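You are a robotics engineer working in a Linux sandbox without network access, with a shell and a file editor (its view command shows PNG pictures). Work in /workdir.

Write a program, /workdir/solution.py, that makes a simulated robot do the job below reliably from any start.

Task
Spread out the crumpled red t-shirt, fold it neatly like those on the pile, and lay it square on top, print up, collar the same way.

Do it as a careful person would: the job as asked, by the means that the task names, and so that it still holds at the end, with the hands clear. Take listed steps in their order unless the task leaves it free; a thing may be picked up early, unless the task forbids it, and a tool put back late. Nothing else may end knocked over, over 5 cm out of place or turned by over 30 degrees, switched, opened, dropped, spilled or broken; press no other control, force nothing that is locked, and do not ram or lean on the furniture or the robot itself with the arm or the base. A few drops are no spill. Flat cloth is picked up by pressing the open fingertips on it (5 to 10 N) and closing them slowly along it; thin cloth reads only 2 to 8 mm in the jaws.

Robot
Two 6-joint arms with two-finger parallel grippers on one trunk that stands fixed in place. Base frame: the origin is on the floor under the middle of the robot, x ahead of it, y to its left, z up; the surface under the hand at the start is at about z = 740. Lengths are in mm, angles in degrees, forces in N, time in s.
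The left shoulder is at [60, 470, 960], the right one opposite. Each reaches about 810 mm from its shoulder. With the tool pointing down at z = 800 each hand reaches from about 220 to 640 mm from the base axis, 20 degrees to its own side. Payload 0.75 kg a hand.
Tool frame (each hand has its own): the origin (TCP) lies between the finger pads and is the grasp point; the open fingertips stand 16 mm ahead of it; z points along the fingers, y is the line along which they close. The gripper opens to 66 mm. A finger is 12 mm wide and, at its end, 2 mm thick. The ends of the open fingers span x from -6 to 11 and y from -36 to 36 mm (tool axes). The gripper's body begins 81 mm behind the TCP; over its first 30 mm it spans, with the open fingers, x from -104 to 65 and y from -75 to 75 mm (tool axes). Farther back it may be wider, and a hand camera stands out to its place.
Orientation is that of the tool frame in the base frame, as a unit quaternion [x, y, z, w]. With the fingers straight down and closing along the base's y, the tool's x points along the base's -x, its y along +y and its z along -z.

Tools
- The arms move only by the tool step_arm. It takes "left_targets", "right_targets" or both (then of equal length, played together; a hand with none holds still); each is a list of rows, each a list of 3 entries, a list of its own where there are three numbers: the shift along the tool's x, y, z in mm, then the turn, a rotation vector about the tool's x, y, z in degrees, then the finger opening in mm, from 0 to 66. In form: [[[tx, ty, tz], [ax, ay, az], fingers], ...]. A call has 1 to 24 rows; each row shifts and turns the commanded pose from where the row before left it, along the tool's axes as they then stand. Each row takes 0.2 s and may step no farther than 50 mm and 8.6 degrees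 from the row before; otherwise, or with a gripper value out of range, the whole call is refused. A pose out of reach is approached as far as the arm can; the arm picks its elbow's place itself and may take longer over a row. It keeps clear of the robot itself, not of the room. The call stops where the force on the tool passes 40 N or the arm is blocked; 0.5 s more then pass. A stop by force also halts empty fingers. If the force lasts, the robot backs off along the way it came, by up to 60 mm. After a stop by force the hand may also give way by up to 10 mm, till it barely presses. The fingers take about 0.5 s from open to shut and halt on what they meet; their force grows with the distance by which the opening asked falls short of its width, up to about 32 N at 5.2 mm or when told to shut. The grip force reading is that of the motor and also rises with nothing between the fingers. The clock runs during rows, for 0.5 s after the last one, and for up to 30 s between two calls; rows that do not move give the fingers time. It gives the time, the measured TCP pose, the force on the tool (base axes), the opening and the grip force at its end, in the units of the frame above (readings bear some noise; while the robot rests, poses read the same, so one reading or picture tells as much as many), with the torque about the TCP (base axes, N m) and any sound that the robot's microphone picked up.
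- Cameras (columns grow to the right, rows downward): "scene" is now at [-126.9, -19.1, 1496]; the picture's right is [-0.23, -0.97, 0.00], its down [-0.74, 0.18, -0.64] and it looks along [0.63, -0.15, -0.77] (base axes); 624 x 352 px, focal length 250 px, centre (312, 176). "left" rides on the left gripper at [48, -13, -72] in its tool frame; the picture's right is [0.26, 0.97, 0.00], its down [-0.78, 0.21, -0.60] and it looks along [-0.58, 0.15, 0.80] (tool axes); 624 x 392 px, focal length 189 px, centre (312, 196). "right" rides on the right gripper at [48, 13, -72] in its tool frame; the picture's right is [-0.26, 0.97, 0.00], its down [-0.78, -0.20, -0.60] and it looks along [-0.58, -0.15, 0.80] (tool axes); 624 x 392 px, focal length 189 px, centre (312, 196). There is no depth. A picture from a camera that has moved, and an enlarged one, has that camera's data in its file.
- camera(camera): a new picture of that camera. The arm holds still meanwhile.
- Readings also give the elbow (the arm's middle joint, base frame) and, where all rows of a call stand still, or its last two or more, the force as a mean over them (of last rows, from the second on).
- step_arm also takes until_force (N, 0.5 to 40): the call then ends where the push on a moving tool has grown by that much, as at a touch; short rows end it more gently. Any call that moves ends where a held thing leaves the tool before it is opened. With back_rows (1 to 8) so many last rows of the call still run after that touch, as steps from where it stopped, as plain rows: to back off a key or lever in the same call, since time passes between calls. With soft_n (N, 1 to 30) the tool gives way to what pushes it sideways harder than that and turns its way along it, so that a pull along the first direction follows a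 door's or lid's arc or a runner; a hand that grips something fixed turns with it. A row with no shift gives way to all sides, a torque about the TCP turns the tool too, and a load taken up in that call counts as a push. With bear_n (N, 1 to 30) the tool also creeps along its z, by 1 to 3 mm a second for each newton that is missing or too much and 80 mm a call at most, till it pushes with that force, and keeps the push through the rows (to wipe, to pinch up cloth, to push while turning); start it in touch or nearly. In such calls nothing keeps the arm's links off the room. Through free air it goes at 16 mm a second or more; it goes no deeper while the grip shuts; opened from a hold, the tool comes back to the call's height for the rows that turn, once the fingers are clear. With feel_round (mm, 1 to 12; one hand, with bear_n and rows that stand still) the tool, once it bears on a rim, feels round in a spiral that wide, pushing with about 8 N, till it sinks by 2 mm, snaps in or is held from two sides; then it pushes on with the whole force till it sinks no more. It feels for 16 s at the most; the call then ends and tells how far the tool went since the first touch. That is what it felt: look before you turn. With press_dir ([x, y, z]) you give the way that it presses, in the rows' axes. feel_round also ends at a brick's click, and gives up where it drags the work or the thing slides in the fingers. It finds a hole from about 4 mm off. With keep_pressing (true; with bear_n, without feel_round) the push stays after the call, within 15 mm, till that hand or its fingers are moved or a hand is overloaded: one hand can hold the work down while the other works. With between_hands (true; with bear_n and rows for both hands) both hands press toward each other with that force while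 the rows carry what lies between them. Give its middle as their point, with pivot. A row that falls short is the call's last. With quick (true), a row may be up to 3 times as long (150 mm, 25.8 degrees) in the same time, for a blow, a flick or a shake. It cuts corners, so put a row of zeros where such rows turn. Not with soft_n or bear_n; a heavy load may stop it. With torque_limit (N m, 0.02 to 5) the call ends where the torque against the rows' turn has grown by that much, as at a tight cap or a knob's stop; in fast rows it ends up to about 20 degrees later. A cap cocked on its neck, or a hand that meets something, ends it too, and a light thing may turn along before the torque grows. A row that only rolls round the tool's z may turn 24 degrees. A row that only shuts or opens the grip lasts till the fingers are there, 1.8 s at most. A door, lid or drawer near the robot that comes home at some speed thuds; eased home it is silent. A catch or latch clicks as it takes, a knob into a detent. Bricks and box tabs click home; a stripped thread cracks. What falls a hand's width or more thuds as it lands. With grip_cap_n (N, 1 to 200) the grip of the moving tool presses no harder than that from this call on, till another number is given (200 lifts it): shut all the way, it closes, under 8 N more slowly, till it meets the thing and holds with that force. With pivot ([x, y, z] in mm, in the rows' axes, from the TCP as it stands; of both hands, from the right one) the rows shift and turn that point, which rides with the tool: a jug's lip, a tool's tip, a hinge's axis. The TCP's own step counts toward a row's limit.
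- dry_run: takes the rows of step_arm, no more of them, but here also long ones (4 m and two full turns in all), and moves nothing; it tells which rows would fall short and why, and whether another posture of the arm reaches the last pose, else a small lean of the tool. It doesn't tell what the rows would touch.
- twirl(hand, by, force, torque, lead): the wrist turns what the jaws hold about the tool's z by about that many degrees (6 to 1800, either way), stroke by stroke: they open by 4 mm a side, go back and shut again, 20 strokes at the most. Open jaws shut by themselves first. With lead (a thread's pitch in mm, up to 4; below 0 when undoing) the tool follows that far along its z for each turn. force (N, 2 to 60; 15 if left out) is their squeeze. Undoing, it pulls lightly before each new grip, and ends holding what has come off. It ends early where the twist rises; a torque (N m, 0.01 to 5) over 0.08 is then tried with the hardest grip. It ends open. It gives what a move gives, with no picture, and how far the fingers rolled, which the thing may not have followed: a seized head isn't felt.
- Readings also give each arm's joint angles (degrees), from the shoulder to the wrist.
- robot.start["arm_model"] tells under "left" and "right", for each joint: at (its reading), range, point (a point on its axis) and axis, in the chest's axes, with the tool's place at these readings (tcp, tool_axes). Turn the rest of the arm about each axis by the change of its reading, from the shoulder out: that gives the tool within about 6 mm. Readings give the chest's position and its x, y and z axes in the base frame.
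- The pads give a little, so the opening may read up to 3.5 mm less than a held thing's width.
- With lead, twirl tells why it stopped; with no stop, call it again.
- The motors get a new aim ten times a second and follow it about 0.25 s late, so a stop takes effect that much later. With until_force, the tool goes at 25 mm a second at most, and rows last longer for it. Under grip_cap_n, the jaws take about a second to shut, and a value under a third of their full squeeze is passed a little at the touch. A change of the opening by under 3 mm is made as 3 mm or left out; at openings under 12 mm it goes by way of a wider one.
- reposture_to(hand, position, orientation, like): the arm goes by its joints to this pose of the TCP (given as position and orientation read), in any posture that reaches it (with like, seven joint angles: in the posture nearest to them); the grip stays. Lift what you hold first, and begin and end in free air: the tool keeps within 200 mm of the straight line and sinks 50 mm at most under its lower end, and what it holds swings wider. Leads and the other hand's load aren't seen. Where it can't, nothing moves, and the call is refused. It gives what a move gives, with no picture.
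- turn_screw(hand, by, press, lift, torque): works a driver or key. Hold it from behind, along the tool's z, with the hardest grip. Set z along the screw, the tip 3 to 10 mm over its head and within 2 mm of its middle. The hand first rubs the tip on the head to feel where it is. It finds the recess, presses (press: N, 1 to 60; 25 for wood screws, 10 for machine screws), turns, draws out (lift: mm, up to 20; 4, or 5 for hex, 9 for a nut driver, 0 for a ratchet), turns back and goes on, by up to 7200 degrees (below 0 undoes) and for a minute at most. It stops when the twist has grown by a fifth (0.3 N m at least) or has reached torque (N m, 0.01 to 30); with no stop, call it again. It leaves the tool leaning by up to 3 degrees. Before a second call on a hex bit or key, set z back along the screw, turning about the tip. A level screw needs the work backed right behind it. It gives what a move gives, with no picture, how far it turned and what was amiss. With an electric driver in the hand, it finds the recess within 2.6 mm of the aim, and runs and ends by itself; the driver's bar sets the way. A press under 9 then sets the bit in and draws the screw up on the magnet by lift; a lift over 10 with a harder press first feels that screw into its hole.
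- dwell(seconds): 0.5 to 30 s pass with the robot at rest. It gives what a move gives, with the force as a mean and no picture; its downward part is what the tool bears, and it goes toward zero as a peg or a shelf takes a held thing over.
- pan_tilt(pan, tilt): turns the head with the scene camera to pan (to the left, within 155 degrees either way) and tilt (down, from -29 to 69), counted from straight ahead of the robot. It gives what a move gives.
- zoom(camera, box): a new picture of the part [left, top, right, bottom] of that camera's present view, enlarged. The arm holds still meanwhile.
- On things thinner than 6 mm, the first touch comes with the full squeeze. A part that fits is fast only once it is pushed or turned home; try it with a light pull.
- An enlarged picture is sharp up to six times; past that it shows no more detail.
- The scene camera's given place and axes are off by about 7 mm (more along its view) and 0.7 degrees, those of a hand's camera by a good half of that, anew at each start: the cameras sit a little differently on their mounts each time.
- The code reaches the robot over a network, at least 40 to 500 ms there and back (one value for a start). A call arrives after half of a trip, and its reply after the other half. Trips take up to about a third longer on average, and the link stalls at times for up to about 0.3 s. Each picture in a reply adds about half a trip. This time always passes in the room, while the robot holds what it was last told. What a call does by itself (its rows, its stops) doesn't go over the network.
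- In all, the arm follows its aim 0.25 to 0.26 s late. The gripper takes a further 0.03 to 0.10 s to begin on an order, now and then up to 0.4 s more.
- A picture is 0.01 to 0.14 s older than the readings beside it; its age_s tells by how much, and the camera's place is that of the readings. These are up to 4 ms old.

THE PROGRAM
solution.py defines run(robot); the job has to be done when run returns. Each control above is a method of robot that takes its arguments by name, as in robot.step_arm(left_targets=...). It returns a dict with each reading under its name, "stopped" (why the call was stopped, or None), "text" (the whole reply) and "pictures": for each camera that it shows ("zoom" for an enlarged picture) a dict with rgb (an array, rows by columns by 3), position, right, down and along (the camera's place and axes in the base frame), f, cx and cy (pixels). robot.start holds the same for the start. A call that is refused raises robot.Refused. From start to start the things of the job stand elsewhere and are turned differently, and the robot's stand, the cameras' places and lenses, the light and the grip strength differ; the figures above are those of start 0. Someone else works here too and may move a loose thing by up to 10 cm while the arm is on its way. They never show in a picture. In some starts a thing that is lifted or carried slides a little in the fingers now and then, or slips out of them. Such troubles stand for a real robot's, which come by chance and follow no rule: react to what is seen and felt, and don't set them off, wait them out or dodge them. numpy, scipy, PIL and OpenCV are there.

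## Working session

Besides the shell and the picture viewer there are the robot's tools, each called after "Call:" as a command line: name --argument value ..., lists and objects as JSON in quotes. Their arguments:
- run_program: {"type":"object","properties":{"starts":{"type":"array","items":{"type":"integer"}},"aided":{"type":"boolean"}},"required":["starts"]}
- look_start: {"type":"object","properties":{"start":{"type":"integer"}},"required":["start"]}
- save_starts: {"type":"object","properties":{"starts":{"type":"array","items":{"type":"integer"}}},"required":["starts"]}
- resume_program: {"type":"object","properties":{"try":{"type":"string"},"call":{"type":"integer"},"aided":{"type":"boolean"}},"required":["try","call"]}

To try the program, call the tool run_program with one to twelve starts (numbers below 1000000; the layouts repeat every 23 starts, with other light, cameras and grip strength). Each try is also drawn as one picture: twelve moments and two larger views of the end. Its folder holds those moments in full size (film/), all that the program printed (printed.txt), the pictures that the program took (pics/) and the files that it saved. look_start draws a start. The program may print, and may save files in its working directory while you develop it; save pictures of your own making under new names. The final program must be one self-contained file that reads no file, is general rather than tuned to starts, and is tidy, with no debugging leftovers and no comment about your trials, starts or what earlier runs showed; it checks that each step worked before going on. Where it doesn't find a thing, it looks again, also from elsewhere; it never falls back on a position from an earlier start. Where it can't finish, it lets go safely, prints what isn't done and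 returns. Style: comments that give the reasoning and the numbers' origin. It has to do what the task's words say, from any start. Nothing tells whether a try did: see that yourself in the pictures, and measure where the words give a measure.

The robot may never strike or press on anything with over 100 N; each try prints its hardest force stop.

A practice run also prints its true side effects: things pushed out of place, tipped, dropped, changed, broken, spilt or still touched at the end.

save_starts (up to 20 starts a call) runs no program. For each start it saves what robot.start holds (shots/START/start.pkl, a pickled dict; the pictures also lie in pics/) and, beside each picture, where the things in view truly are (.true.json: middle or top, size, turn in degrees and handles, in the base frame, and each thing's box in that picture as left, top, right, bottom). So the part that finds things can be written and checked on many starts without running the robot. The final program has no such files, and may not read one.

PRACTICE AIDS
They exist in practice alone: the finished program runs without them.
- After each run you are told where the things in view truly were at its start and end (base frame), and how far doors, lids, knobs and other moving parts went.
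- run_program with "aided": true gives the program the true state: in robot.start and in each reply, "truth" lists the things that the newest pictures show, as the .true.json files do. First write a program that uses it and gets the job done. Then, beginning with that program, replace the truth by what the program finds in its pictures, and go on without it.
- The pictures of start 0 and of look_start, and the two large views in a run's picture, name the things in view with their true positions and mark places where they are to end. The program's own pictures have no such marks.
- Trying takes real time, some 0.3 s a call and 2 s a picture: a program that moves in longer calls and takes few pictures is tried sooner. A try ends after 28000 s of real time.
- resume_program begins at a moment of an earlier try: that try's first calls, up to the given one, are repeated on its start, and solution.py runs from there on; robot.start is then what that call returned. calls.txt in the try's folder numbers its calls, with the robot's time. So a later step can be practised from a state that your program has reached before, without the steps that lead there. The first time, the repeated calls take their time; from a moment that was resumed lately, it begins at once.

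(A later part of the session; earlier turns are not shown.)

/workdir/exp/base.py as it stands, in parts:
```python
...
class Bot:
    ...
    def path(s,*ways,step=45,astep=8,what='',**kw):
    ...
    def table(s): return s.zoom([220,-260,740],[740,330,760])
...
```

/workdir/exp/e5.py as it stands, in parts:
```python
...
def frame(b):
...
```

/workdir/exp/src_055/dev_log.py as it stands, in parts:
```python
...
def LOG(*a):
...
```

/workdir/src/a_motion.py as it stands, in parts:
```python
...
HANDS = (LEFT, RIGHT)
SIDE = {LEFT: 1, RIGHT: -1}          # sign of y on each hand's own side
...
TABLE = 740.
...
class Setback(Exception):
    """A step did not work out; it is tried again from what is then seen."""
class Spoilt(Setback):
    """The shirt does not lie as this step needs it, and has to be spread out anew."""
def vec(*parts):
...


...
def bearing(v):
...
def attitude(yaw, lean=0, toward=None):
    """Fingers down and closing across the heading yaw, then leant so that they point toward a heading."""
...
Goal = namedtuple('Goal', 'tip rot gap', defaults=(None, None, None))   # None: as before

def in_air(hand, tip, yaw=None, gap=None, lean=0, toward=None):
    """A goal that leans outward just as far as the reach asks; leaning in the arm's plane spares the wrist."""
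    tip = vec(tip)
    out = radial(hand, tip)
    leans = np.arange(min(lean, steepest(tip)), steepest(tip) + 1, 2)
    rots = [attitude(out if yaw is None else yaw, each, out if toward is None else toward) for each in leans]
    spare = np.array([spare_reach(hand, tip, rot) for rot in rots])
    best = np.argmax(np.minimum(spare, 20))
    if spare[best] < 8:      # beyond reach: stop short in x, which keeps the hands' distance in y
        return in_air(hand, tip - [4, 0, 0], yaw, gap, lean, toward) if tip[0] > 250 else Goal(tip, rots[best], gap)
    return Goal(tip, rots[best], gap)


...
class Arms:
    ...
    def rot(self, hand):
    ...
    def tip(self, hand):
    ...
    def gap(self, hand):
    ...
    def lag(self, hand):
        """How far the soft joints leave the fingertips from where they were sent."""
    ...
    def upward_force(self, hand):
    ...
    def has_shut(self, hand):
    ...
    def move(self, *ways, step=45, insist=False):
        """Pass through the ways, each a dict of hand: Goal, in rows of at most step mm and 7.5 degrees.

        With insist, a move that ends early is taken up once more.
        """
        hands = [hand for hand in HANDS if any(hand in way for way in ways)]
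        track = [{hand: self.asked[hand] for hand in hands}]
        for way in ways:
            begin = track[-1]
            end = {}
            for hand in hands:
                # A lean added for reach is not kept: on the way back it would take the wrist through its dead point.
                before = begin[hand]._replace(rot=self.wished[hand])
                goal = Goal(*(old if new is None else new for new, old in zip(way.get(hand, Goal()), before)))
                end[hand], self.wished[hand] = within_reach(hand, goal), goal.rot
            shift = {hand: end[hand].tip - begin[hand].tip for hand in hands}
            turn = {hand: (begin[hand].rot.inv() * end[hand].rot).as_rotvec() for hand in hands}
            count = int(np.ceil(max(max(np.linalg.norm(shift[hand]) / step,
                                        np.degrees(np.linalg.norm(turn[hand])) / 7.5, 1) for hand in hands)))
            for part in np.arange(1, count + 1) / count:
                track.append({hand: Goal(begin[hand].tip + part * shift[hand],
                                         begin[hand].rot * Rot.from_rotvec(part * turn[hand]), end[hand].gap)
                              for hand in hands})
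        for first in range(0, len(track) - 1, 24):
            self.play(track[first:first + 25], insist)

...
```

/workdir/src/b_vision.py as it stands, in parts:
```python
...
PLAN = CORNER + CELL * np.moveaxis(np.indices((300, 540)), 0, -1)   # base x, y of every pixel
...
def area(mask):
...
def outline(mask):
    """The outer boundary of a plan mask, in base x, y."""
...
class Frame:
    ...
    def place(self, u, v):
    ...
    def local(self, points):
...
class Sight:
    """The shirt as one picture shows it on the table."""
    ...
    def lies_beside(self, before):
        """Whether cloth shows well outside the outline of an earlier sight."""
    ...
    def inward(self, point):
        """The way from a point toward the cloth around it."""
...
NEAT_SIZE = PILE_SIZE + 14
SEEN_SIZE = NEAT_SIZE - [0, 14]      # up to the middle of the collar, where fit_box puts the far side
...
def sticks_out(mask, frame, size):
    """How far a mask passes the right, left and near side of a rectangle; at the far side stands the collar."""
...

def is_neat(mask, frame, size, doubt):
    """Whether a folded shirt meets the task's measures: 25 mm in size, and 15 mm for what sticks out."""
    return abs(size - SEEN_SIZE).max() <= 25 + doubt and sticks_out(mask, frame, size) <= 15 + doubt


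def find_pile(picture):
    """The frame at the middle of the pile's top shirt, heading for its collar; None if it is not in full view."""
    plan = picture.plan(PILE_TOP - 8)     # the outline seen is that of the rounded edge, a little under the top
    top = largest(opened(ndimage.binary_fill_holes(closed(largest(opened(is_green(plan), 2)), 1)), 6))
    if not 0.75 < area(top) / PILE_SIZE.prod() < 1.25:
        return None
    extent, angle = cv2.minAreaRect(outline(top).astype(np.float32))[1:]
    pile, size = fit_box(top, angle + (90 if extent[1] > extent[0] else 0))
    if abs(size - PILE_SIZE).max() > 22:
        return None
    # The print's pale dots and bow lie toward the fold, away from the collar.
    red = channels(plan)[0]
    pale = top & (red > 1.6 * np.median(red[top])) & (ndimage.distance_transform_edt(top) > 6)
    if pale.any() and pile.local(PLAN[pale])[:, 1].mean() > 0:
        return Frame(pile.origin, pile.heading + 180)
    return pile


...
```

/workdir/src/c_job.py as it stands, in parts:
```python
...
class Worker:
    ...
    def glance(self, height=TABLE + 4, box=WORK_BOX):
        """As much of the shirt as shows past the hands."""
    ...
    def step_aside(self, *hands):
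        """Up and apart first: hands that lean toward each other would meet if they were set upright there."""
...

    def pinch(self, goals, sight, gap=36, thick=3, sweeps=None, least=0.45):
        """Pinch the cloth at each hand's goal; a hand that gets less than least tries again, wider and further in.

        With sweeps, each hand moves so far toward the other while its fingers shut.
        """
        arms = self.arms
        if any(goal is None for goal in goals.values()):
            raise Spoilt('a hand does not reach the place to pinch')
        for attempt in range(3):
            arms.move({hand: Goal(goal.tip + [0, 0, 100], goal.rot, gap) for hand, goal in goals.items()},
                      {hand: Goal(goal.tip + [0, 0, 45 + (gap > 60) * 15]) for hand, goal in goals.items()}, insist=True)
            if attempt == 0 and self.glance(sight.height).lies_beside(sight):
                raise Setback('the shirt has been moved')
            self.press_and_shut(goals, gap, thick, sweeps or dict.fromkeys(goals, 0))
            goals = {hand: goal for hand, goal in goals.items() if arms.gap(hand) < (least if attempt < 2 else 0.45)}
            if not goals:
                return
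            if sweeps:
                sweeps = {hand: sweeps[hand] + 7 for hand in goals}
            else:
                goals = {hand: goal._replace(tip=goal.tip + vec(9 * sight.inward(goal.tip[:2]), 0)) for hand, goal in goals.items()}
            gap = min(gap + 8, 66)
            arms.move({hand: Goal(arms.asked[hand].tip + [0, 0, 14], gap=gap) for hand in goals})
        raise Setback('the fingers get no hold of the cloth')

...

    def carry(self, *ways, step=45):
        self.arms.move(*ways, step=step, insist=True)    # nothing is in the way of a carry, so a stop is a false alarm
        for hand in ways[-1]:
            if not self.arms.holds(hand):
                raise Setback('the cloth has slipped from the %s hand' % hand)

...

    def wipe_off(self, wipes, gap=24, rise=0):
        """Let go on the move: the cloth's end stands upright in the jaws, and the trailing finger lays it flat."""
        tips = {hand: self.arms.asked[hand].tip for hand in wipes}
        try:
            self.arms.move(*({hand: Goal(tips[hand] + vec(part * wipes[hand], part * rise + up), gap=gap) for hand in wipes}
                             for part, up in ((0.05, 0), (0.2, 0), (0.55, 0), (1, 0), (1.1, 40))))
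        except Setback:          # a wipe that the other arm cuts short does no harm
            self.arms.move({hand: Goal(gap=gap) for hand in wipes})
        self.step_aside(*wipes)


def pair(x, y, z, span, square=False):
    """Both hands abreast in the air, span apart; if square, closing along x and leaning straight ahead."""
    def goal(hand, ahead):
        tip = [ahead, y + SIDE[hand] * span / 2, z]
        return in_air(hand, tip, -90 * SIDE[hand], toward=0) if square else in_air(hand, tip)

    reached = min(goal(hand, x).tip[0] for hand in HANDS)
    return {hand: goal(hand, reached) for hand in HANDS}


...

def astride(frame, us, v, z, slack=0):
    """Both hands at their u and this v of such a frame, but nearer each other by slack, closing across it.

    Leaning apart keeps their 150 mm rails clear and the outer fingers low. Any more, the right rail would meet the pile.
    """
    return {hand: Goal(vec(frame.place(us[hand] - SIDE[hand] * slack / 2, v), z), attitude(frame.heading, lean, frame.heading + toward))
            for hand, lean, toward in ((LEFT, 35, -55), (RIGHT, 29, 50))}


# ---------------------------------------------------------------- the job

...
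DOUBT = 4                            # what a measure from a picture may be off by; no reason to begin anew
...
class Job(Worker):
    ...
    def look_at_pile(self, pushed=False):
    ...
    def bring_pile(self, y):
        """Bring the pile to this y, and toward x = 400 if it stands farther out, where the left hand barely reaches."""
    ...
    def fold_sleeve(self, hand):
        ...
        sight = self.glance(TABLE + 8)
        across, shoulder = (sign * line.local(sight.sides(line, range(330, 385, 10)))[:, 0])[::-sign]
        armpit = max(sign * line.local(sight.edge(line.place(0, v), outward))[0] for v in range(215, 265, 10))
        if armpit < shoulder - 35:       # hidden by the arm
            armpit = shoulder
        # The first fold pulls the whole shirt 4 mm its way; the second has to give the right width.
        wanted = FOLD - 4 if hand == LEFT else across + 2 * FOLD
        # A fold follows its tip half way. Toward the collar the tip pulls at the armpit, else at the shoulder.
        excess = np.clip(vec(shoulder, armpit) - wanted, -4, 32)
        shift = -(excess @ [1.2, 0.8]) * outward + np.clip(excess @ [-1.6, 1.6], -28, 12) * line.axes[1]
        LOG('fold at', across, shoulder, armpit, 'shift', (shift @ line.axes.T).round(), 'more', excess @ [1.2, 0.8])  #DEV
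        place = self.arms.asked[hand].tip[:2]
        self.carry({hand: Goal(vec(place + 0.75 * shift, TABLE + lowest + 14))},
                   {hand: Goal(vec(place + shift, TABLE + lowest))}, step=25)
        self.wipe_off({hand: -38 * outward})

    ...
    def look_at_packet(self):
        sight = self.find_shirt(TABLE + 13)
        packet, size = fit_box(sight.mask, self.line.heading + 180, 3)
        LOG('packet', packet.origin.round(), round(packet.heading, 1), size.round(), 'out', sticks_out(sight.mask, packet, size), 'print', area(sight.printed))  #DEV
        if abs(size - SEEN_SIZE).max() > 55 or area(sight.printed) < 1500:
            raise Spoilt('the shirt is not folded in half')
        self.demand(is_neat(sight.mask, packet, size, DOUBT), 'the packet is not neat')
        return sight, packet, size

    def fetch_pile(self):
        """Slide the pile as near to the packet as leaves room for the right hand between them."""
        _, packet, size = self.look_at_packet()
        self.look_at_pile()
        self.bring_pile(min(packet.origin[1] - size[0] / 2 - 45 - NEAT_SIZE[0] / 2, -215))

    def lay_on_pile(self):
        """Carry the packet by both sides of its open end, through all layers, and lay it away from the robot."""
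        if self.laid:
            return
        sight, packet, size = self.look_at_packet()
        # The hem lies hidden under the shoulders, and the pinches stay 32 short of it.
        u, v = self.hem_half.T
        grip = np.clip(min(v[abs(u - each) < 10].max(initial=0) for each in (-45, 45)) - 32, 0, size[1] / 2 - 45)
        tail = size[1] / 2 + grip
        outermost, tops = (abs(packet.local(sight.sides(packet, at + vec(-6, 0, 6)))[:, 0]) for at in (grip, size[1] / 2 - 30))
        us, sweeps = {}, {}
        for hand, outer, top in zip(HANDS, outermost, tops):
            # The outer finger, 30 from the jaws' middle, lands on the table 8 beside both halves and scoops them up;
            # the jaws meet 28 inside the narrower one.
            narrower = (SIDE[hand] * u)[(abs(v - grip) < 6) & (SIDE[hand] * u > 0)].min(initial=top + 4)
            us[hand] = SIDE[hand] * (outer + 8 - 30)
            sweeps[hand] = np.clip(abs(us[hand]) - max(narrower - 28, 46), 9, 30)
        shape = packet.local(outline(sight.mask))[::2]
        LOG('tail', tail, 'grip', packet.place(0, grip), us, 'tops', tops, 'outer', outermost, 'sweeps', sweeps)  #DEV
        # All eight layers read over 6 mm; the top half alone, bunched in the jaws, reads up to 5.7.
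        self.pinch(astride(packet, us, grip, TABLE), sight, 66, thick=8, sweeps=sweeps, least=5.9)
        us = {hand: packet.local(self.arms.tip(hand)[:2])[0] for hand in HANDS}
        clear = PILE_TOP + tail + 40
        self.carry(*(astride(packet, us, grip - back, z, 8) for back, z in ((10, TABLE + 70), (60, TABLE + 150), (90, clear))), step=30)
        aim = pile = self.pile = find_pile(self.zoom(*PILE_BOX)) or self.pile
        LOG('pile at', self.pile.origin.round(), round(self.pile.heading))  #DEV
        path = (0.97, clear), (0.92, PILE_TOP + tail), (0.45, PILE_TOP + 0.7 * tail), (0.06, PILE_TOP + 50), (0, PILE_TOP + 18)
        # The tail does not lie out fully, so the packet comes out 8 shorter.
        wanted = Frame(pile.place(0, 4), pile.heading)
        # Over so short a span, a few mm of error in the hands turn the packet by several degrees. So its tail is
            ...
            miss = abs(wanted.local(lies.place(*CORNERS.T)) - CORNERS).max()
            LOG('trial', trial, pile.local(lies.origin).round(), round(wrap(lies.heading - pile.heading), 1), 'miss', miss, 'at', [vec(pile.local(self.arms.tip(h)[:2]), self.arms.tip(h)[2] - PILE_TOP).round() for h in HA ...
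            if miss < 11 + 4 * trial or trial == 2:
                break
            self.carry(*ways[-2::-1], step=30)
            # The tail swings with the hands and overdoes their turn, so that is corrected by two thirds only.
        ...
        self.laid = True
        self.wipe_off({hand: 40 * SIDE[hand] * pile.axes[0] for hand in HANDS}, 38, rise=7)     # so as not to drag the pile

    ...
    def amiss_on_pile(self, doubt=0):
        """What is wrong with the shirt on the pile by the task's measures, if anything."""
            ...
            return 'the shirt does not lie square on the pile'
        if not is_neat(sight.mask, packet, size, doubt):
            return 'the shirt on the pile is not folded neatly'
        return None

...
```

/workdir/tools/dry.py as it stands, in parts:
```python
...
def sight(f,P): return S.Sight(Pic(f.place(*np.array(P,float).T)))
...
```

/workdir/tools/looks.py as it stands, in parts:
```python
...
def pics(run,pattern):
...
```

```bash
cd /workdir; grep -A42 -m1 "^strip" runs/055_start63/log.txt | grep -v "truth\|green" | sed -e 's/real=[0-9]* step_arm//' -e 's/ w\[[-0-9, ]*\]//g' -e 's/\(\.[0-9]\)[0-9]*/\1/g' | cut -c1-170; cat runs/055_start63/printed.txt; python tools/sel.py 4 0.9 055_start63 '^strip' ':3' 055_start63 '^packet' ':1' box=230,700,-150,170; grep -n "def tuck_sides" -A16 runs/055_start63/solution.py
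```

```text
strip [657.  22.] -177.3 length 425.0 top 96.0 all 110.0
side left 99.6 122.0
side right 110.4 81.7
77 t=117.2  pinch<tuck_sides | r [593, -75, 806] F[-14, -7, 3] gap 30.2/0
78 t= real=1 zoom zoom<glance
79 t=118.5  press<press_and_shut | r [587, -63, 750] F[-3, -3, 8] gap 30.2/0
80 t=119.7  press<press_and_shut | r [587, -59, 749] F[3, 2, 8] gap 1.0/1
81 t=120.5  press<press_and_shut | r [587, -58, 749] F[3, 2, 10] gap 1.0/1
82 t=121.2  press<press_and_shut | r [587, -58, 749] F[3, 1, 9] gap 1.0/0
83 t=123.2  carry<turn_over | r [597, -35, 772] F[8, 5, 1] gap 1.0/0
84 t=125.0  wipe_off<tuck_sides | r [590, -40, 787] F[-5, -3, -4] gap 24.0/0
85 t=129.0  step_aside<wipe_off | r [303, -473, 982] F[8, 0, 2] gap 40.0/0
86 t= real=2 zoom zoom<search
   widths [(20, -102, 96), (75, -96, 110), (130, -99, 104), (185, -97, 98), (240, -94, 93), (295, -90, 91), (350, -87, 86), (405, -76, 75)]
strip [661.  22.] -177.3 length 429.0 top 98.0 all 110.0
side left 101.5 27.8
side right 110.4 75.8
87 t=132.8  pinch<tuck_sides | r [603, -77, 806] F[-15, -8, 2] gap 30.0/0
88 t= real=1 zoom zoom<glance
89 t=134.1  press<press_and_shut | r [598, -62, 750] F[-10, -8, 9] gap 30.0/0
90 t=135.3  press<press_and_shut | r [597, -58, 749] F[-2, -1, 7] gap 0.8/1
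91 t=136.1  press<press_and_shut | r [597, -58, 749] F[-2, -2, 8] gap 0.8/1
92 t=136.8  press<press_and_shut | r [597, -58, 749] F[-2, -2, 8] gap 0.8/2
93 t=138.8  carry<turn_over | r [608, -32, 780] F[4, 2, 3] gap 0.5/0
94 t=141.4  wipe_off<tuck_sides | r [602, -36, 803] F[-13, -7, 0] gap 24.5/0
95 t=145.2  step_aside<wipe_off | r [307, -472, 983] F[8, 0, 1] gap 40.5/0
96 t= real=1 zoom zoom<search
   widths [(20, -106, 91), (75, -101, 109), (130, -103, 102), (185, -100, 98), (240, -95, 95), (295, -91, 90), (350, -87, 86), (405, -78, 73)]
strip [665.  20.] -177.3 length 431.0 top 99.0 all 109.0
97 t= real=1 zoom zoom<search
   widths [(20, -106, 91), (75, -101, 108), (130, -103, 102), (185, -100, 97), (240, -95, 95), (295, -91, 90), (350, -88, 86), (405, -78, 73)]
strip [665.  19.] -177.3 length 431.0 top 99.0 all 108.0
demand the sides are not folded in neatly False
SETBACK fold_in_half the sides are not folded in neatly
98 t=146.5  let_go<set_down | l [294, 466, 974] F[4, 1, 1] gap 30.2/0 | r [305, -474, 983] F[9, 0, 1] gap 30.5/0
99 t=148.0  step_aside<let_go | l [297, 472, 974] F[5, 0, 1] gap 40.2/0 | r [305, -477, 982] F[8, -2, 2] gap 40.5/0
100 t= real=1 zoom zoom<search
101 t= real=1 zoom zoom<search
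pile at [ 417. -329.] 2
102 t= real=1 zoom zoom<search
chain left 63 164 320
chain right 69 156 317
spread None area 0.5 print 0.0
fold_in_half: the sides are not folded in neatly
spread_out: a move ended early: stopped in row 10 (right hand): the held thing left the tool; the commanded pose is now the measured one
spread_out: a move ended early: out of reach
spread_out: a move ended early: out of reach
dev time limit
1109:    def tuck_sides(self):
1110-        """Where a side between hem and sleeve is still too wide, draw its flap further in."""
1111-        sight, edge = self.look_at_strip()
1112-        for hand, allowed in ((LEFT, 101), (RIGHT, 101), (LEFT, 104), (RIGHT, 104)):
1113-            line, sign, low = self.line, -SIDE[hand], edge[edge[:, 1] < 200]
1114-            width, v = low[np.argmax(sign * low[:, 0])] * [sign, 1]
1115-            LOG('side', hand, width, v)  #DEV
1116-            if width > allowed:
1117-                # The flap is taken by its middle and closing along it; its edge follows after 22 mm.
1118-                begin = width - max(0.6 * (HEM[0] - width), 16)
1119-                end = max(begin - (width - FOLD - 4) - 22, 22)
1120-                path = [self.reached_along(hand, line, sign * u, max(v, 42)) for u in (begin, end)]
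1121-                self.pinch({hand: on_table(hand, path[0], line.heading + 90 * SIDE[hand])}, sight, 30)
1122-                self.turn_over(hand, *path, 30, 14)
1123-                self.wipe_off({hand: vec(0, 0)})
1124-                sight, edge = self.look_at_strip()
1125-
```

View /workdir/view/a.png

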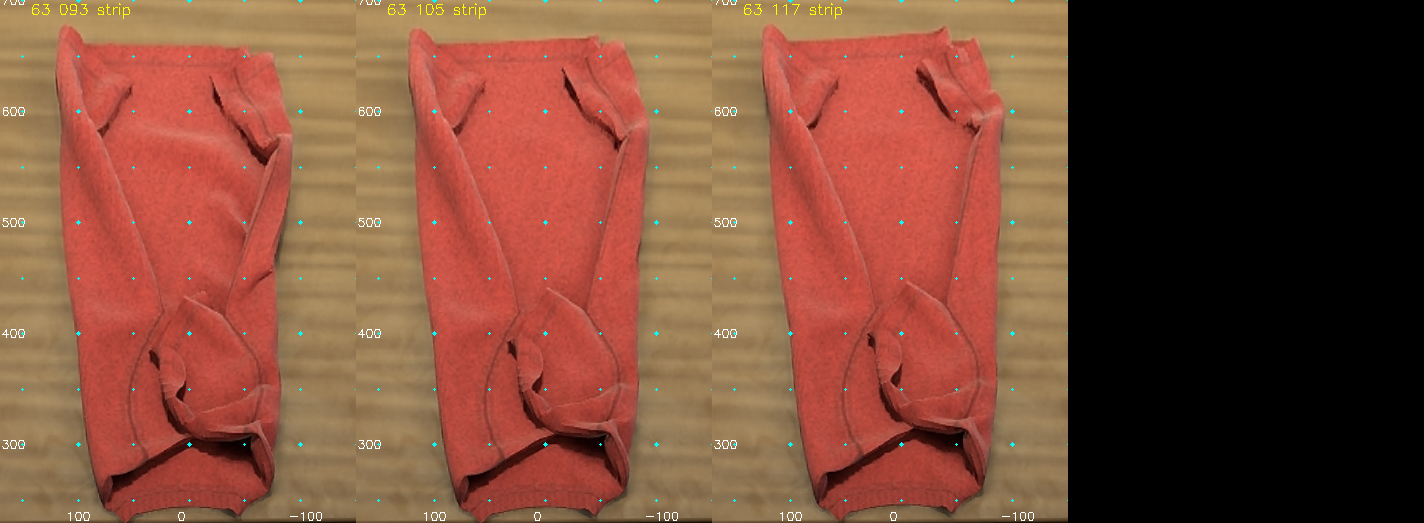

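```bash
cd /workdir; python - <<'E'
import sys; sys.path.insert(0,'/workdir/tools'); from looks import *
for run in ('056_start64','057_start67','057_start68','055_start65','052_start37','048_start43','047_start39','047_start31','044_start20','046_start30','043_start16'):
    try:
        out=[]
        for n,z in ((pics(run,'^packet')[0][0],758),(pics(run,'^on pile')[0][0],820)):
            g=S.Sight(pic(run+':'+n),z); P=S.PLAN[g.printed]
            ev=np.sqrt(np.linalg.eigvalsh(np.cov(P.T)))*2*np.sqrt(2)
            hull=cv2.contourArea(cv2.convexHull(P.astype(np.float32)))
            out.append((n,S.area(g.printed),ev.round().tolist(),round(hull)))
        print(run,out)
    except Exception as e: print(run,e)
p=pic('056_start64:016')
E
```

```text
056_start64 [('146', np.float64(3732.0), [75.0, 91.0], 7610), ('178', np.float64(3612.0), [74.0, 88.0], 7446)]
057_start67 [('124', np.float64(3948.0), [74.0, 88.0], 7566), ('176', np.float64(2140.0), [58.0, 81.0], 5092)]
057_start68 [('155', np.float64(3816.0), [73.0, 89.0], 7428), ('210', np.float64(2624.0), [45.0, 91.0], 5536)]
055_start65 [('113', np.float64(2756.0), [75.0, 92.0], 7284), ('167', np.float64(1632.0), [46.0, 109.0], 5560)]
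052_start37 [('144', np.float64(3972.0), [77.0, 90.0], 7910), ('175', np.float64(3600.0), [72.0, 94.0], 7454)]
048_start43 [('121', np.float64(2380.0), [63.0, 95.0], 6482), ('165', np.float64(2696.0), [68.0, 97.0], 6808)]
047_start39 [('144', np.float64(3600.0), [66.0, 86.0], 6604), ('190', np.float64(3092.0), [62.0, 98.0], 6412)]
047_start31 [('148', np.float64(3008.0), [69.0, 97.0], 7328), ('180', np.float64(2820.0), [70.0, 100.0], 7066)]
044_start20 [('121', np.float64(3564.0), [74.0, 96.0], 7716), ('151', np.float64(2924.0), [59.0, 96.0], 6352)]
046_start30 [('118', np.float64(3336.0), [76.0, 95.0], 7642), ('144', np.float64(2428.0), [62.0, 88.0], 6054)]
043_start16 [('163', np.float64(2996.0), [64.0, 96.0], 7122), ('189', np.float64(3108.0), [69.0, 84.0], 6472)]
```

```bash
cd /workdir; mkdir -p exp/src_057; cp src/*.py exp/src_057/; python - <<'E'
import re
p='src/c_job.py'; s=open(p).read()
a=s.index("    def pinch(self, goals, sight"); b=s.index("    def carry(self")
s=s[:a]+'''    def hover(self, goals, gap):
        """Come down to just over the goals with the fingers open."""
        self.arms.move({hand: Goal(goal.tip + [0, 0, 100], goal.rot, gap) for hand, goal in goals.items()},
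                       {hand: Goal(goal.tip + [0, 0, 50]) for hand, goal in goals.items()}, insist=True)

    def check_unmoved(self, sight):
        if self.glance(sight.height).lies_beside(sight):
            raise Setback('the shirt has been moved')

    def pinch(self, goals, sight, gap=36, thick=3):
        """Pinch the cloth at each hand's goal; a hand that gets less than one layer tries again, wider and further in."""
        arms = self.arms
        if any(goal is None for goal in goals.values()):
            raise Spoilt('a hand does not reach the place to pinch')
        for attempt in range(3):
            self.hover(goals, gap)
            if attempt == 0:
                self.check_unmoved(sight)
            self.press_and_shut(goals, gap, thick)
            goals = {hand: goal._replace(tip=goal.tip + vec(9 * sight.inward(goal.tip[:2]), 0))
                     for hand, goal in goals.items() if arms.gap(hand) < 0.45}
            if not goals:
                return
            gap += 8
            arms.move({hand: Goal(arms.asked[hand].tip + [0, 0, 14], gap=gap) for hand in goals})
        raise Setback('the fingers get no hold of the cloth')

    def scoop(self, begins, ends, sight):
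        """Take a folded shirt by its sides: each hand lands wide open at its beginning and has shut at its end."""
        for attempt in range(2):
            self.hover(begins, 66)
            if attempt == 0:
                self.check_unmoved(sight)
            self.press_and_shut(begins, 66, 6, ends)
            # Both halves in the jaws read over 6 mm; the top half alone reads up to 5.7.
            begins = {hand: goal for hand, goal in begins.items() if self.arms.gap(hand) < 5.9}
            LOG('scooped', [(self.arms.gap(h), self.arms.reading[h + '_grip_force']) for h in HANDS])  #DEV
            if attempt == 1 or not begins:
                return
            # Opened on the spot, the inner finger would push the side into a pleat.
            self.arms.move({hand: Goal(self.arms.tip(hand) + [0, 0, 12]) for hand in begins})
            self.wipe({hand: 1.4 * (begins[hand].tip - ends[hand].tip)[:2] for hand in begins}, 26, rise=6)

    def press_and_shut(self, goals, gap, thick, ends=None):
        """Press the open fingertips with about 7 N on cloth so thick, and shut them; if there are ends, on the way to those."""
        arms = self.arms
        # The joints' lag stays as it is while the hands go on sinking, and their friction reads as 3 to 5 N from below.
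        friction = {hand: max(arms.upward_force(hand), 3) for hand in goals}
        give = {hand: arms.give(hand) for hand in goals}

        def shut_by(hand, part):
            """The goal with the jaws shut by this part. Of jaws that lean sideways the lower finger stays on the table."""
            goal = between(goals[hand]._replace(gap=gap), (ends or goals)[hand]._replace(gap=0), part)
            return goal._replace(tip=goal.tip + [0, 0, abs(goal.rot.apply([0, goal.gap / 2, 0])[2]) - part])

        def press(*ways):
            with suppress(Setback):      # at full reach their friction may pass for 40 N; the fingers are on the cloth then
                arms.move(*ways, step=25)

        press({hand: Goal(shut_by(hand, 0).tip - arms.lag(hand) + [0, 0, thick - 3 * give[hand]]) for hand in goals})
        for _ in range(6):
            push = {hand: arms.upward_force(hand) - friction[hand] for hand in goals}
            deeper = {hand: arms.asked[hand].tip - [0, 0, np.clip((7 - push[hand]) * give[hand] + 2 * (push[hand] < 2), -8, 12)]
                      for hand in goals}
            if min(push.values()) > 2.5:
                break
            press({hand: Goal(tip) for hand, tip in deeper.items()})
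        # The last stretch begins at an opening over 12 mm, from where the jaws shut with their full force.
        ways = [{hand: shut_by(hand, part) for hand in goals} for part in ((0, 0.16, 0.32, 0.48, 0.64, 0.8, 1) if ends else (0, 1))]
        shut = {hand: Goal(gap=0) for hand in goals}
        press(*({hand: goal._replace(tip=goal.tip + deeper[hand] - ways[0][hand].tip) for hand, goal in way.items()} for way in ways), shut)
        for _ in range(2):       # the jaws begin late at times, and creep through a thick bunch
            if not all(arms.has_shut(hand) and arms.asked[hand].gap == 0 for hand in goals):
                press(shut)

'''+s[b:]
a=s.index("    def wipe_off(self"); b=s.index("def pair(")
s=s[:a]+'''    def wipe(self, wipes, gap, rise):
        """Let go on the move: the cloth's end stands upright in the jaws, and the trailing finger lays it flat."""
        tips = {hand: self.arms.asked[hand].tip for hand in wipes}
        try:
            self.arms.move(*({hand: Goal(tips[hand] + vec(part * wipes[hand], part * rise + up), gap=gap) for hand in wipes}
                             for part, up in ((0.05, 0), (0.2, 0), (0.55, 0), (1, 0), (1.1, 40))))
        except Setback:          # a wipe that the other arm cuts short does no harm
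            self.arms.move({hand: Goal(gap=gap) for hand in wipes})

    def wipe_off(self, wipes, gap=24, rise=0):
        self.wipe(wipes, gap, rise)
        self.step_aside(*wipes)


'''+s[b:]
a=s.index("def astride("); b=s.index("# ---------------------------------------------------------------- the job")
s=s[:a]+'''def astride(frame, us, v, z, slack=0, tilts=(29, 20)):
    """Both hands at their u and this v of such a frame, but nearer each other by slack, closing across it.

    They lean 14 degrees ahead for reach, and tilt apart, which keeps their 150 mm rails clear and the outer
    fingers low. Tilted any more, the right rail would meet the pile.
    """
    return {hand: Goal(vec(frame.place(us[hand] - SIDE[hand] * slack / 2, v), z),
                       attitude(frame.heading, np.hypot(14, tilt), frame.heading + bearing([14, -SIDE[hand] * tilt])))
            for hand, tilt in zip(HANDS, tilts)}


'''+s[b:]
a=s.index("        us, sweeps = {}, {}"); b=s.index("        us = {hand: packet.local(self.arms.tip")
s=s[:a]+'''        begins, ends = {}, {}
        for hand, outer, top in zip(HANDS, outermost, tops):
            # The outer finger, 33 from the jaws' middle, lands on the table 8 beside both halves and scoops them up;
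            # the jaws meet 38 inside the narrower one.
            narrower = (SIDE[hand] * u)[(abs(v - grip) < 6) & (SIDE[hand] * u > 0)].min(initial=top + 4)
            begins[hand] = SIDE[hand] * (outer + 8 - 33)
            ends[hand] = SIDE[hand] * np.clip(narrower - 38, 42, outer - 38)
        shape = packet.local(outline(sight.mask))[::2]
        LOG('tail', tail, 'grip', packet.place(0, grip), 'tops', tops, 'outer', outermost, 'begins', begins, 'ends', ends)  #DEV
        # Tilted by only 12 degrees at first, the inner finger presses on the packet and keeps its sides from sliding away.
        self.scoop(astride(packet, begins, grip, TABLE, tilts=(12, 12)), astride(packet, ends, grip, TABLE), sight)
'''+s[b:]
s=s.replace("self.wipe_off({hand: 40 * SIDE[hand] * pile.axes[0] for hand in HANDS}, 38, rise=7)","self.wipe_off({hand: 45 * SIDE[hand] * pile.axes[0] for hand in HANDS}, 38, rise=7)")
old=s[s.index("    def fetch_pile(self):"):s.index("    def lay_on_pile")]
s=s.replace(old,'''    def fetch_pile(self):
        """Slide the pile to where the left hand reaches it, but leave room for the right hand between it and the packet."""
        packet = self.look_at_packet()[1]
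        self.look_at_pile()
        reached = np.interp(self.pile.origin[0], [400, 460], [-238, -215])
        self.bring_pile(min(np.clip(packet.origin[1] - 262, reached, -215), packet.origin[1] - NEAT_SIZE[0] - 48))

''')
s=s.replace("is_neat(sight.mask, packet, size, DOUBT)","is_neat(sight, packet, size, DOUBT)").replace("is_neat(sight.mask, packet, size, doubt)","is_neat(sight, packet, size, doubt)")
s=s.replace("excess = np.clip(vec(shoulder, armpit) - wanted, -4, 32)","excess = np.clip(vec(shoulder, armpit - 3) - wanted, -4, 32)")
open(p,'w').write(s)

p='src/a_motion.py'; s=open(p).read()
s=s.replace('''def in_air(hand, tip, yaw=None''','''def between(begin, end, part):
    """The goal at this part of the straight way from one to another."""
    return Goal(begin.tip + part * (end.tip - begin.tip), begin.rot * Rot.from_rotvec(part * (begin.rot.inv() * end.rot).as_rotvec()),
                begin.gap + part * (end.gap - begin.gap))


def in_air(hand, tip, yaw=None''',1)
old=s[s.index("            shift = {hand: end[hand].tip"):s.index("        for first in range(0, len(track)")]
s=s.replace(old,'''            count = int(np.ceil(max(max(np.linalg.norm(end[hand].tip - begin[hand].tip) / step,
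                                        np.degrees((begin[hand].rot.inv() * end[hand].rot).magnitude()) / 7.5, 1) for hand in hands)))
            track += [{hand: between(begin[hand], end[hand], part)._replace(gap=end[hand].gap) for hand in hands}
                      for part in np.arange(1, count + 1) / count]
''')
open(p,'w').write(s)

p='src/b_vision.py'; s=open(p).read()
old=s[s.index("def is_neat("):s.index("def find_pile(")]
s=s.replace(old,'''def is_neat(sight, frame, size, doubt):
    """Whether a folded shirt meets the task's measures, 25 mm in size and 15 for what sticks out, and is smooth.

    Pleats show in the print, which spans 7600 square mm when it lies flat.
    """
    smooth = sight.printed.any() and cv2.contourArea(cv2.convexHull(PLAN[sight.printed].astype(np.float32))) > 5900
    return smooth and abs(size - SEEN_SIZE).max() <= 25 + doubt and sticks_out(sight.mask, frame, size) <= 15 + doubt


''')
open(p,'w').write(s)
E
./build.sh full; cat tools/kin.py | head -70
```

```text
import sys; sys.argv=['x','0']; sys.path.insert(0,'/workdir/tools')
exec(open('/workdir/tools/fake.py').read().replace("solution.run(Fake(int(sys.argv[1])))",""))
S=solution; from lib import load; import glob
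def P(a): return load(glob.glob('/workdir/runs/'+a.replace(':','*/pics/')+'*.png')[0])
class F(Fake):
    def zoom(s,**k):
        who=[]; fr=sys._getframe(1)
        while fr: who.append(fr.f_code.co_name); fr=fr.f_back
        return {'pictures':{'zoom':s.pile if 'look_at_pile' in who or who[3]=='lay_on_pile' or who[2]=='lay_on_pile' else s.pic}}
    def step_arm(s,**k):
        r=Fake.step_arm(s,**k)
        for h in S.HANDS: r[h+'_contact_force']=[0,0,10 if r[h+'_position'][2]<775 else 0]; r[h+'_grip_force']=30*(r[h+'_finger_gap']<3)
        return r
f=F(0); f.pic=P('038_start4:046'); f.pile=P('031:112'); j=S.Job(S.Spy(f)); j.near=236; j.middle=10; j.restarts=2; j.turn_head(); j.step_aside(); j.home=j.look_at_pile()
g=j.find_shirt(); m=g.find_seams(); print(m,j.judge_spread(g))
j.shake_out(g,"left",j.nearest_reached('left',g,np.array([400.,100]))); j.lay_by_shoulders(g,m,False); f.pic=P('053_start37:059'); j.flat=j.find_shirt(); j.judge_spread(j.flat); print(j.attempt(j.turn_corners)); f.pic=P('053_start37:076'); j.turn_corners(); j.fold_sleeves(); f.pic=P('052_start37:124'); j.tuck_sides(); f.pic=P('031:090'); j.look_at_packet=lambda o=j.look_at_packet:(setattr(f,"pic",P("031:113")),o())[1]; j.fold_in_half(); j.fetch_pile(); j.lay_on_pile()
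f.pic=f.pile=P('031:135'); j.finish(); j.take_off_pile()
print(open('log.txt').read())
```

```bash
cd /tmp; rm -f log.txt; python /workdir/tools/kin.py 2>&1 | grep -A32 "^tail" | sed -e 's/np.float64//g' -e 's/\(\.[0-9]\)[0-9]*/\1/g' | cut -c1-200; cd /workdir
```

```text
tail 156.5 grip [618.7  46.7] tops [72.6 80.        ] outer [88.3 88.        ] begins {'left': (63.3), 'right': (-63.0)} ends {'left': (42.0), 'right': (-42.0)}
125 t=199.2 real=0 step_arm hover<scoop | l [612, 110, 790] F[0, 0, 0] gap 66.0/0 w[0, 94, 52] | r [626, -16, 790] F[0, 0, 0] gap 66.0/0 w[0, 90, 52]
126 t= real=0 zoom zoom<glance
127 t=200.3 real=0 step_arm press<press_and_shut | l [612, 110, 748] F[0, 0, 10] gap 66.0/0 w[0, 94, 52] | r [626, -16, 747] F[0, 0, 10] gap 66.0/0 w[0, 90, 52]
128 t=202.6 real=0 step_arm press<press_and_shut | l [614, 88, 741] F[0, 0, 10] gap 2.3/30 w[0, 94, 52] | r [611, -5, 739] F[0, 0, 10] gap 2.3/30 w[0, 90, 52]
scooped [(2.3, 30), (2.3, 30)]
129 t=203.5 real=0 step_arm scoop<lay_on_pile | l [614, 88, 753] F[0, 0, 10] gap 2.3/30 w[0, 94, 52] | r [611, -5, 751] F[0, 0, 10] gap 2.3/30 w[0, 90, 52]
130 t=205.2 real=0 step_arm wipe<scoop | l [610, 121, 799] F[0, 0, 0] gap 26.0/0 w[0, 94, 52] | r [615, -37, 798] F[0, 0, 0] gap 26.0/0 w[0, 90, 52]
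131 t=206.7 real=0 step_arm hover<scoop | l [612, 110, 790] F[0, 0, 0] gap 66.0/0 w[0, 94, 52] | r [626, -16, 790] F[0, 0, 0] gap 66.0/0 w[0, 90, 52]
132 t=207.8 real=0 step_arm press<press_and_shut | l [612, 110, 748] F[0, 0, 10] gap 66.0/0 w[0, 94, 52] | r [626, -16, 747] F[0, 0, 10] gap 66.0/0 w[0, 90, 52]
133 t=210.1 real=0 step_arm press<press_and_shut | l [614, 88, 741] F[0, 0, 10] gap 2.3/30 w[0, 94, 52] | r [611, -5, 739] F[0, 0, 10] gap 2.3/30 w[0, 90, 52]
scooped [(2.3, 30), (2.3, 30)]
134 t=213.0 real=0 step_arm carry<lay_on_pile | l [525, 74, 999] F[0, 0, 0] gap 2.3/30 w[0, 94, 52] | r [535, -10, 999] F[0, 0, 0] gap 2.3/30 w[0, 90, 52]
135 t= real=0 zoom zoom<lay_on_pile
pile at [ 349. -222.] 12
136 t=216.5 real=0 step_arm carry<steer | l [236, -205, 999] F[0, 0, 0] gap 2.3/30 w[0, 94, 52] | r [254, -290, 999] F[0, 0, 0] gap 2.3/30 w[0, 90, 52]
137 t=217.6 real=0 step_arm carry<steer | l [244, -204, 959] F[0, 0, 0] gap 2.3/30 w[0, 94, 52] | r [262, -289, 959] F[0, 0, 0] gap 2.3/30 w[0, 90, 52]
138 t=218.9 real=0 step_arm carry<steer | l [316, -187, 912] F[0, 0, 0] gap 2.3/30 w[0, 94, 52] | r [334, -275, 912] F[0, 0, 0] gap 2.3/30 w[0, 90, 52]
139 t=220.2 real=0 step_arm carry<steer | l [375, -173, 852] F[0, 0, 0] gap 2.3/30 w[0, 94, 52] | r [394, -264, 852] F[0, 0, 0] gap 2.3/30 w[0, 90, 52]
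140 t=221.3 real=0 step_arm carry<steer | l [384, -171, 820] F[0, 0, 0] gap 2.3/30 w[0, 94, 52] | r [403, -262, 820] F[0, 0, 0] gap 2.3/30 w[0, 90, 52]
141 t= real=0 zoom zoom<glance
misfit 8.0
trial 0 [-0.  4.] 0.0 miss 2.8e-14 at [array([42., 44., 18.]), array([-51.,  44.,  18.])] grip 47.3
142 t=223.0 real=0 step_arm wipe<wipe_off | l [374, -123, 868] F[0, 0, 0] gap 38.0/0 w[0, 94, 52] | r [413, -311, 868] F[0, 0, 0] gap 38.0/0 w[0, 90, 52]
143 t=226.9 real=0 step_arm step_aside<wipe_off | l [300, 470, 980] F[0, 0, 0] gap 40.0/0 w[0, 94, 52] | r [300, -470, 980] F[0, 0, 0] gap 40.0/0 w[0, 90, 52]
144 t= real=0 zoom zoom<search
on pile [ 4. 15.] 5.0 [192. 208.] out 4.5 edges [ 10.   4.  11. -13.]
145 t= real=0 zoom zoom<search
146 t=229.2 real=0 step_arm hover<pinch | r [452, -270, 852] F[0, 0, 0] gap 36.0/0 w[0, 90, 52]
147 t= real=0 zoom zoom<glance
148 t=230.3 real=0 step_arm press<press_and_shut | r [452, -270, 813] F[0, 0, 0] gap 36.0/0 w[0, 90, 52]
149 t=231.2 real=0 step_arm press<press_and_shut | r [452, -270, 806] F[0, 0, 0] gap 36.0/0 w[0, 90, 52]
150 t=232.1 real=0 step_arm press<press_and_shut | r [452, -270, 800] F[0, 0, 0] gap 36.0/0 w[0, 90, 52]
```

Call:
run_program --starts '[69,76]'

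```text
start 69: the program ran to its end; ended at 281 s after 170 calls; force stops 0; side effects: tee pile was pushed out of place; tee pile was pushed out of place; picture: runs/058_start69/film.png
truly, at the start (base frame, mm): small red t-shirt middle [394.0, 42.0, 753.0], its own corners (two of the hem, then the upper outer ends) [[438.0, 176.0, 757.0], [318.0, 35.0, 741.0], [571.0, 74.0, 744.0], [424.0, 3.0, 756.0]], the middle of its top edge [422.0, 15.0, 750.0], 35% lying open; folded green t-shirt middle [370.0, -381.0, 792.0], turned -90.0 degrees; folded cream t-shirt middle [378.0, -375.0, 771.0], turned -89.0 degrees; folded green t-shirt middle [370.0, -383.0, 750.0], turned -91.0 degrees; low laundry basket middle [640.0, 470.0, 777.0], turned -87.0 degrees
truly, at the end (base frame, mm): small red t-shirt middle [349.0, -336.0, 808.0], its own corners (two of the hem, then the upper outer ends) [[376.0, -365.0, 812.0], [382.0, -358.0, 835.0], [344.0, -370.0, 824.0], [372.0, -318.0, 824.0]], the middle of its top edge [465.0, -349.0, 822.0], 17% lying open; folded green t-shirt middle [363.0, -381.0, 797.0], turned -86.0 degrees; folded cream t-shirt middle [371.0, -425.0, 767.0], turned -88.0 degrees; folded green t-shirt middle [375.0, -467.0, 750.0], turned -88.0 degrees; low laundry basket middle [640.0, 470.0, 777.0], turned -87.0 degrees
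The shirt lies folded on the pile.

start 76: the program ran to its end; ended at 225 s after 147 calls; force stops 0; side effects: none; picture: runs/058_start76/film.png
truly, at the start (base frame, mm): small red t-shirt middle [475.0, 78.0, 753.0], its own corners (two of the hem, then the upper outer ends) [[500.0, 216.0, 757.0], [401.0, 60.0, 741.0], [646.0, 132.0, 744.0], [509.0, 43.0, 756.0]], the middle of its top edge [507.0, 54.0, 750.0], 34% lying open; folded green t-shirt middle [470.0, -331.0, 792.0], turned -90.0 degrees; folded cream t-shirt middle [478.0, -325.0, 771.0], turned -89.0 degrees; folded green t-shirt middle [470.0, -333.0, 750.0], turned -91.0 degrees
truly, at the end (base frame, mm): small red t-shirt middle [449.0, -317.0, 817.0], its own corners (two of the hem, then the upper outer ends) [[493.0, -288.0, 812.0], [455.0, -347.0, 812.0], [459.0, -326.0, 807.0], [484.0, -360.0, 817.0]], the middle of its top edge [563.0, -296.0, 805.0], 27% lying open; folded green t-shirt middle [462.0, -327.0, 792.0], turned -89.0 degrees; folded cream t-shirt middle [471.0, -329.0, 771.0], turned -89.0 degrees; folded green t-shirt middle [464.0, -331.0, 750.0], turned -91.0 degrees
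The shirt lies folded on the pile.
```

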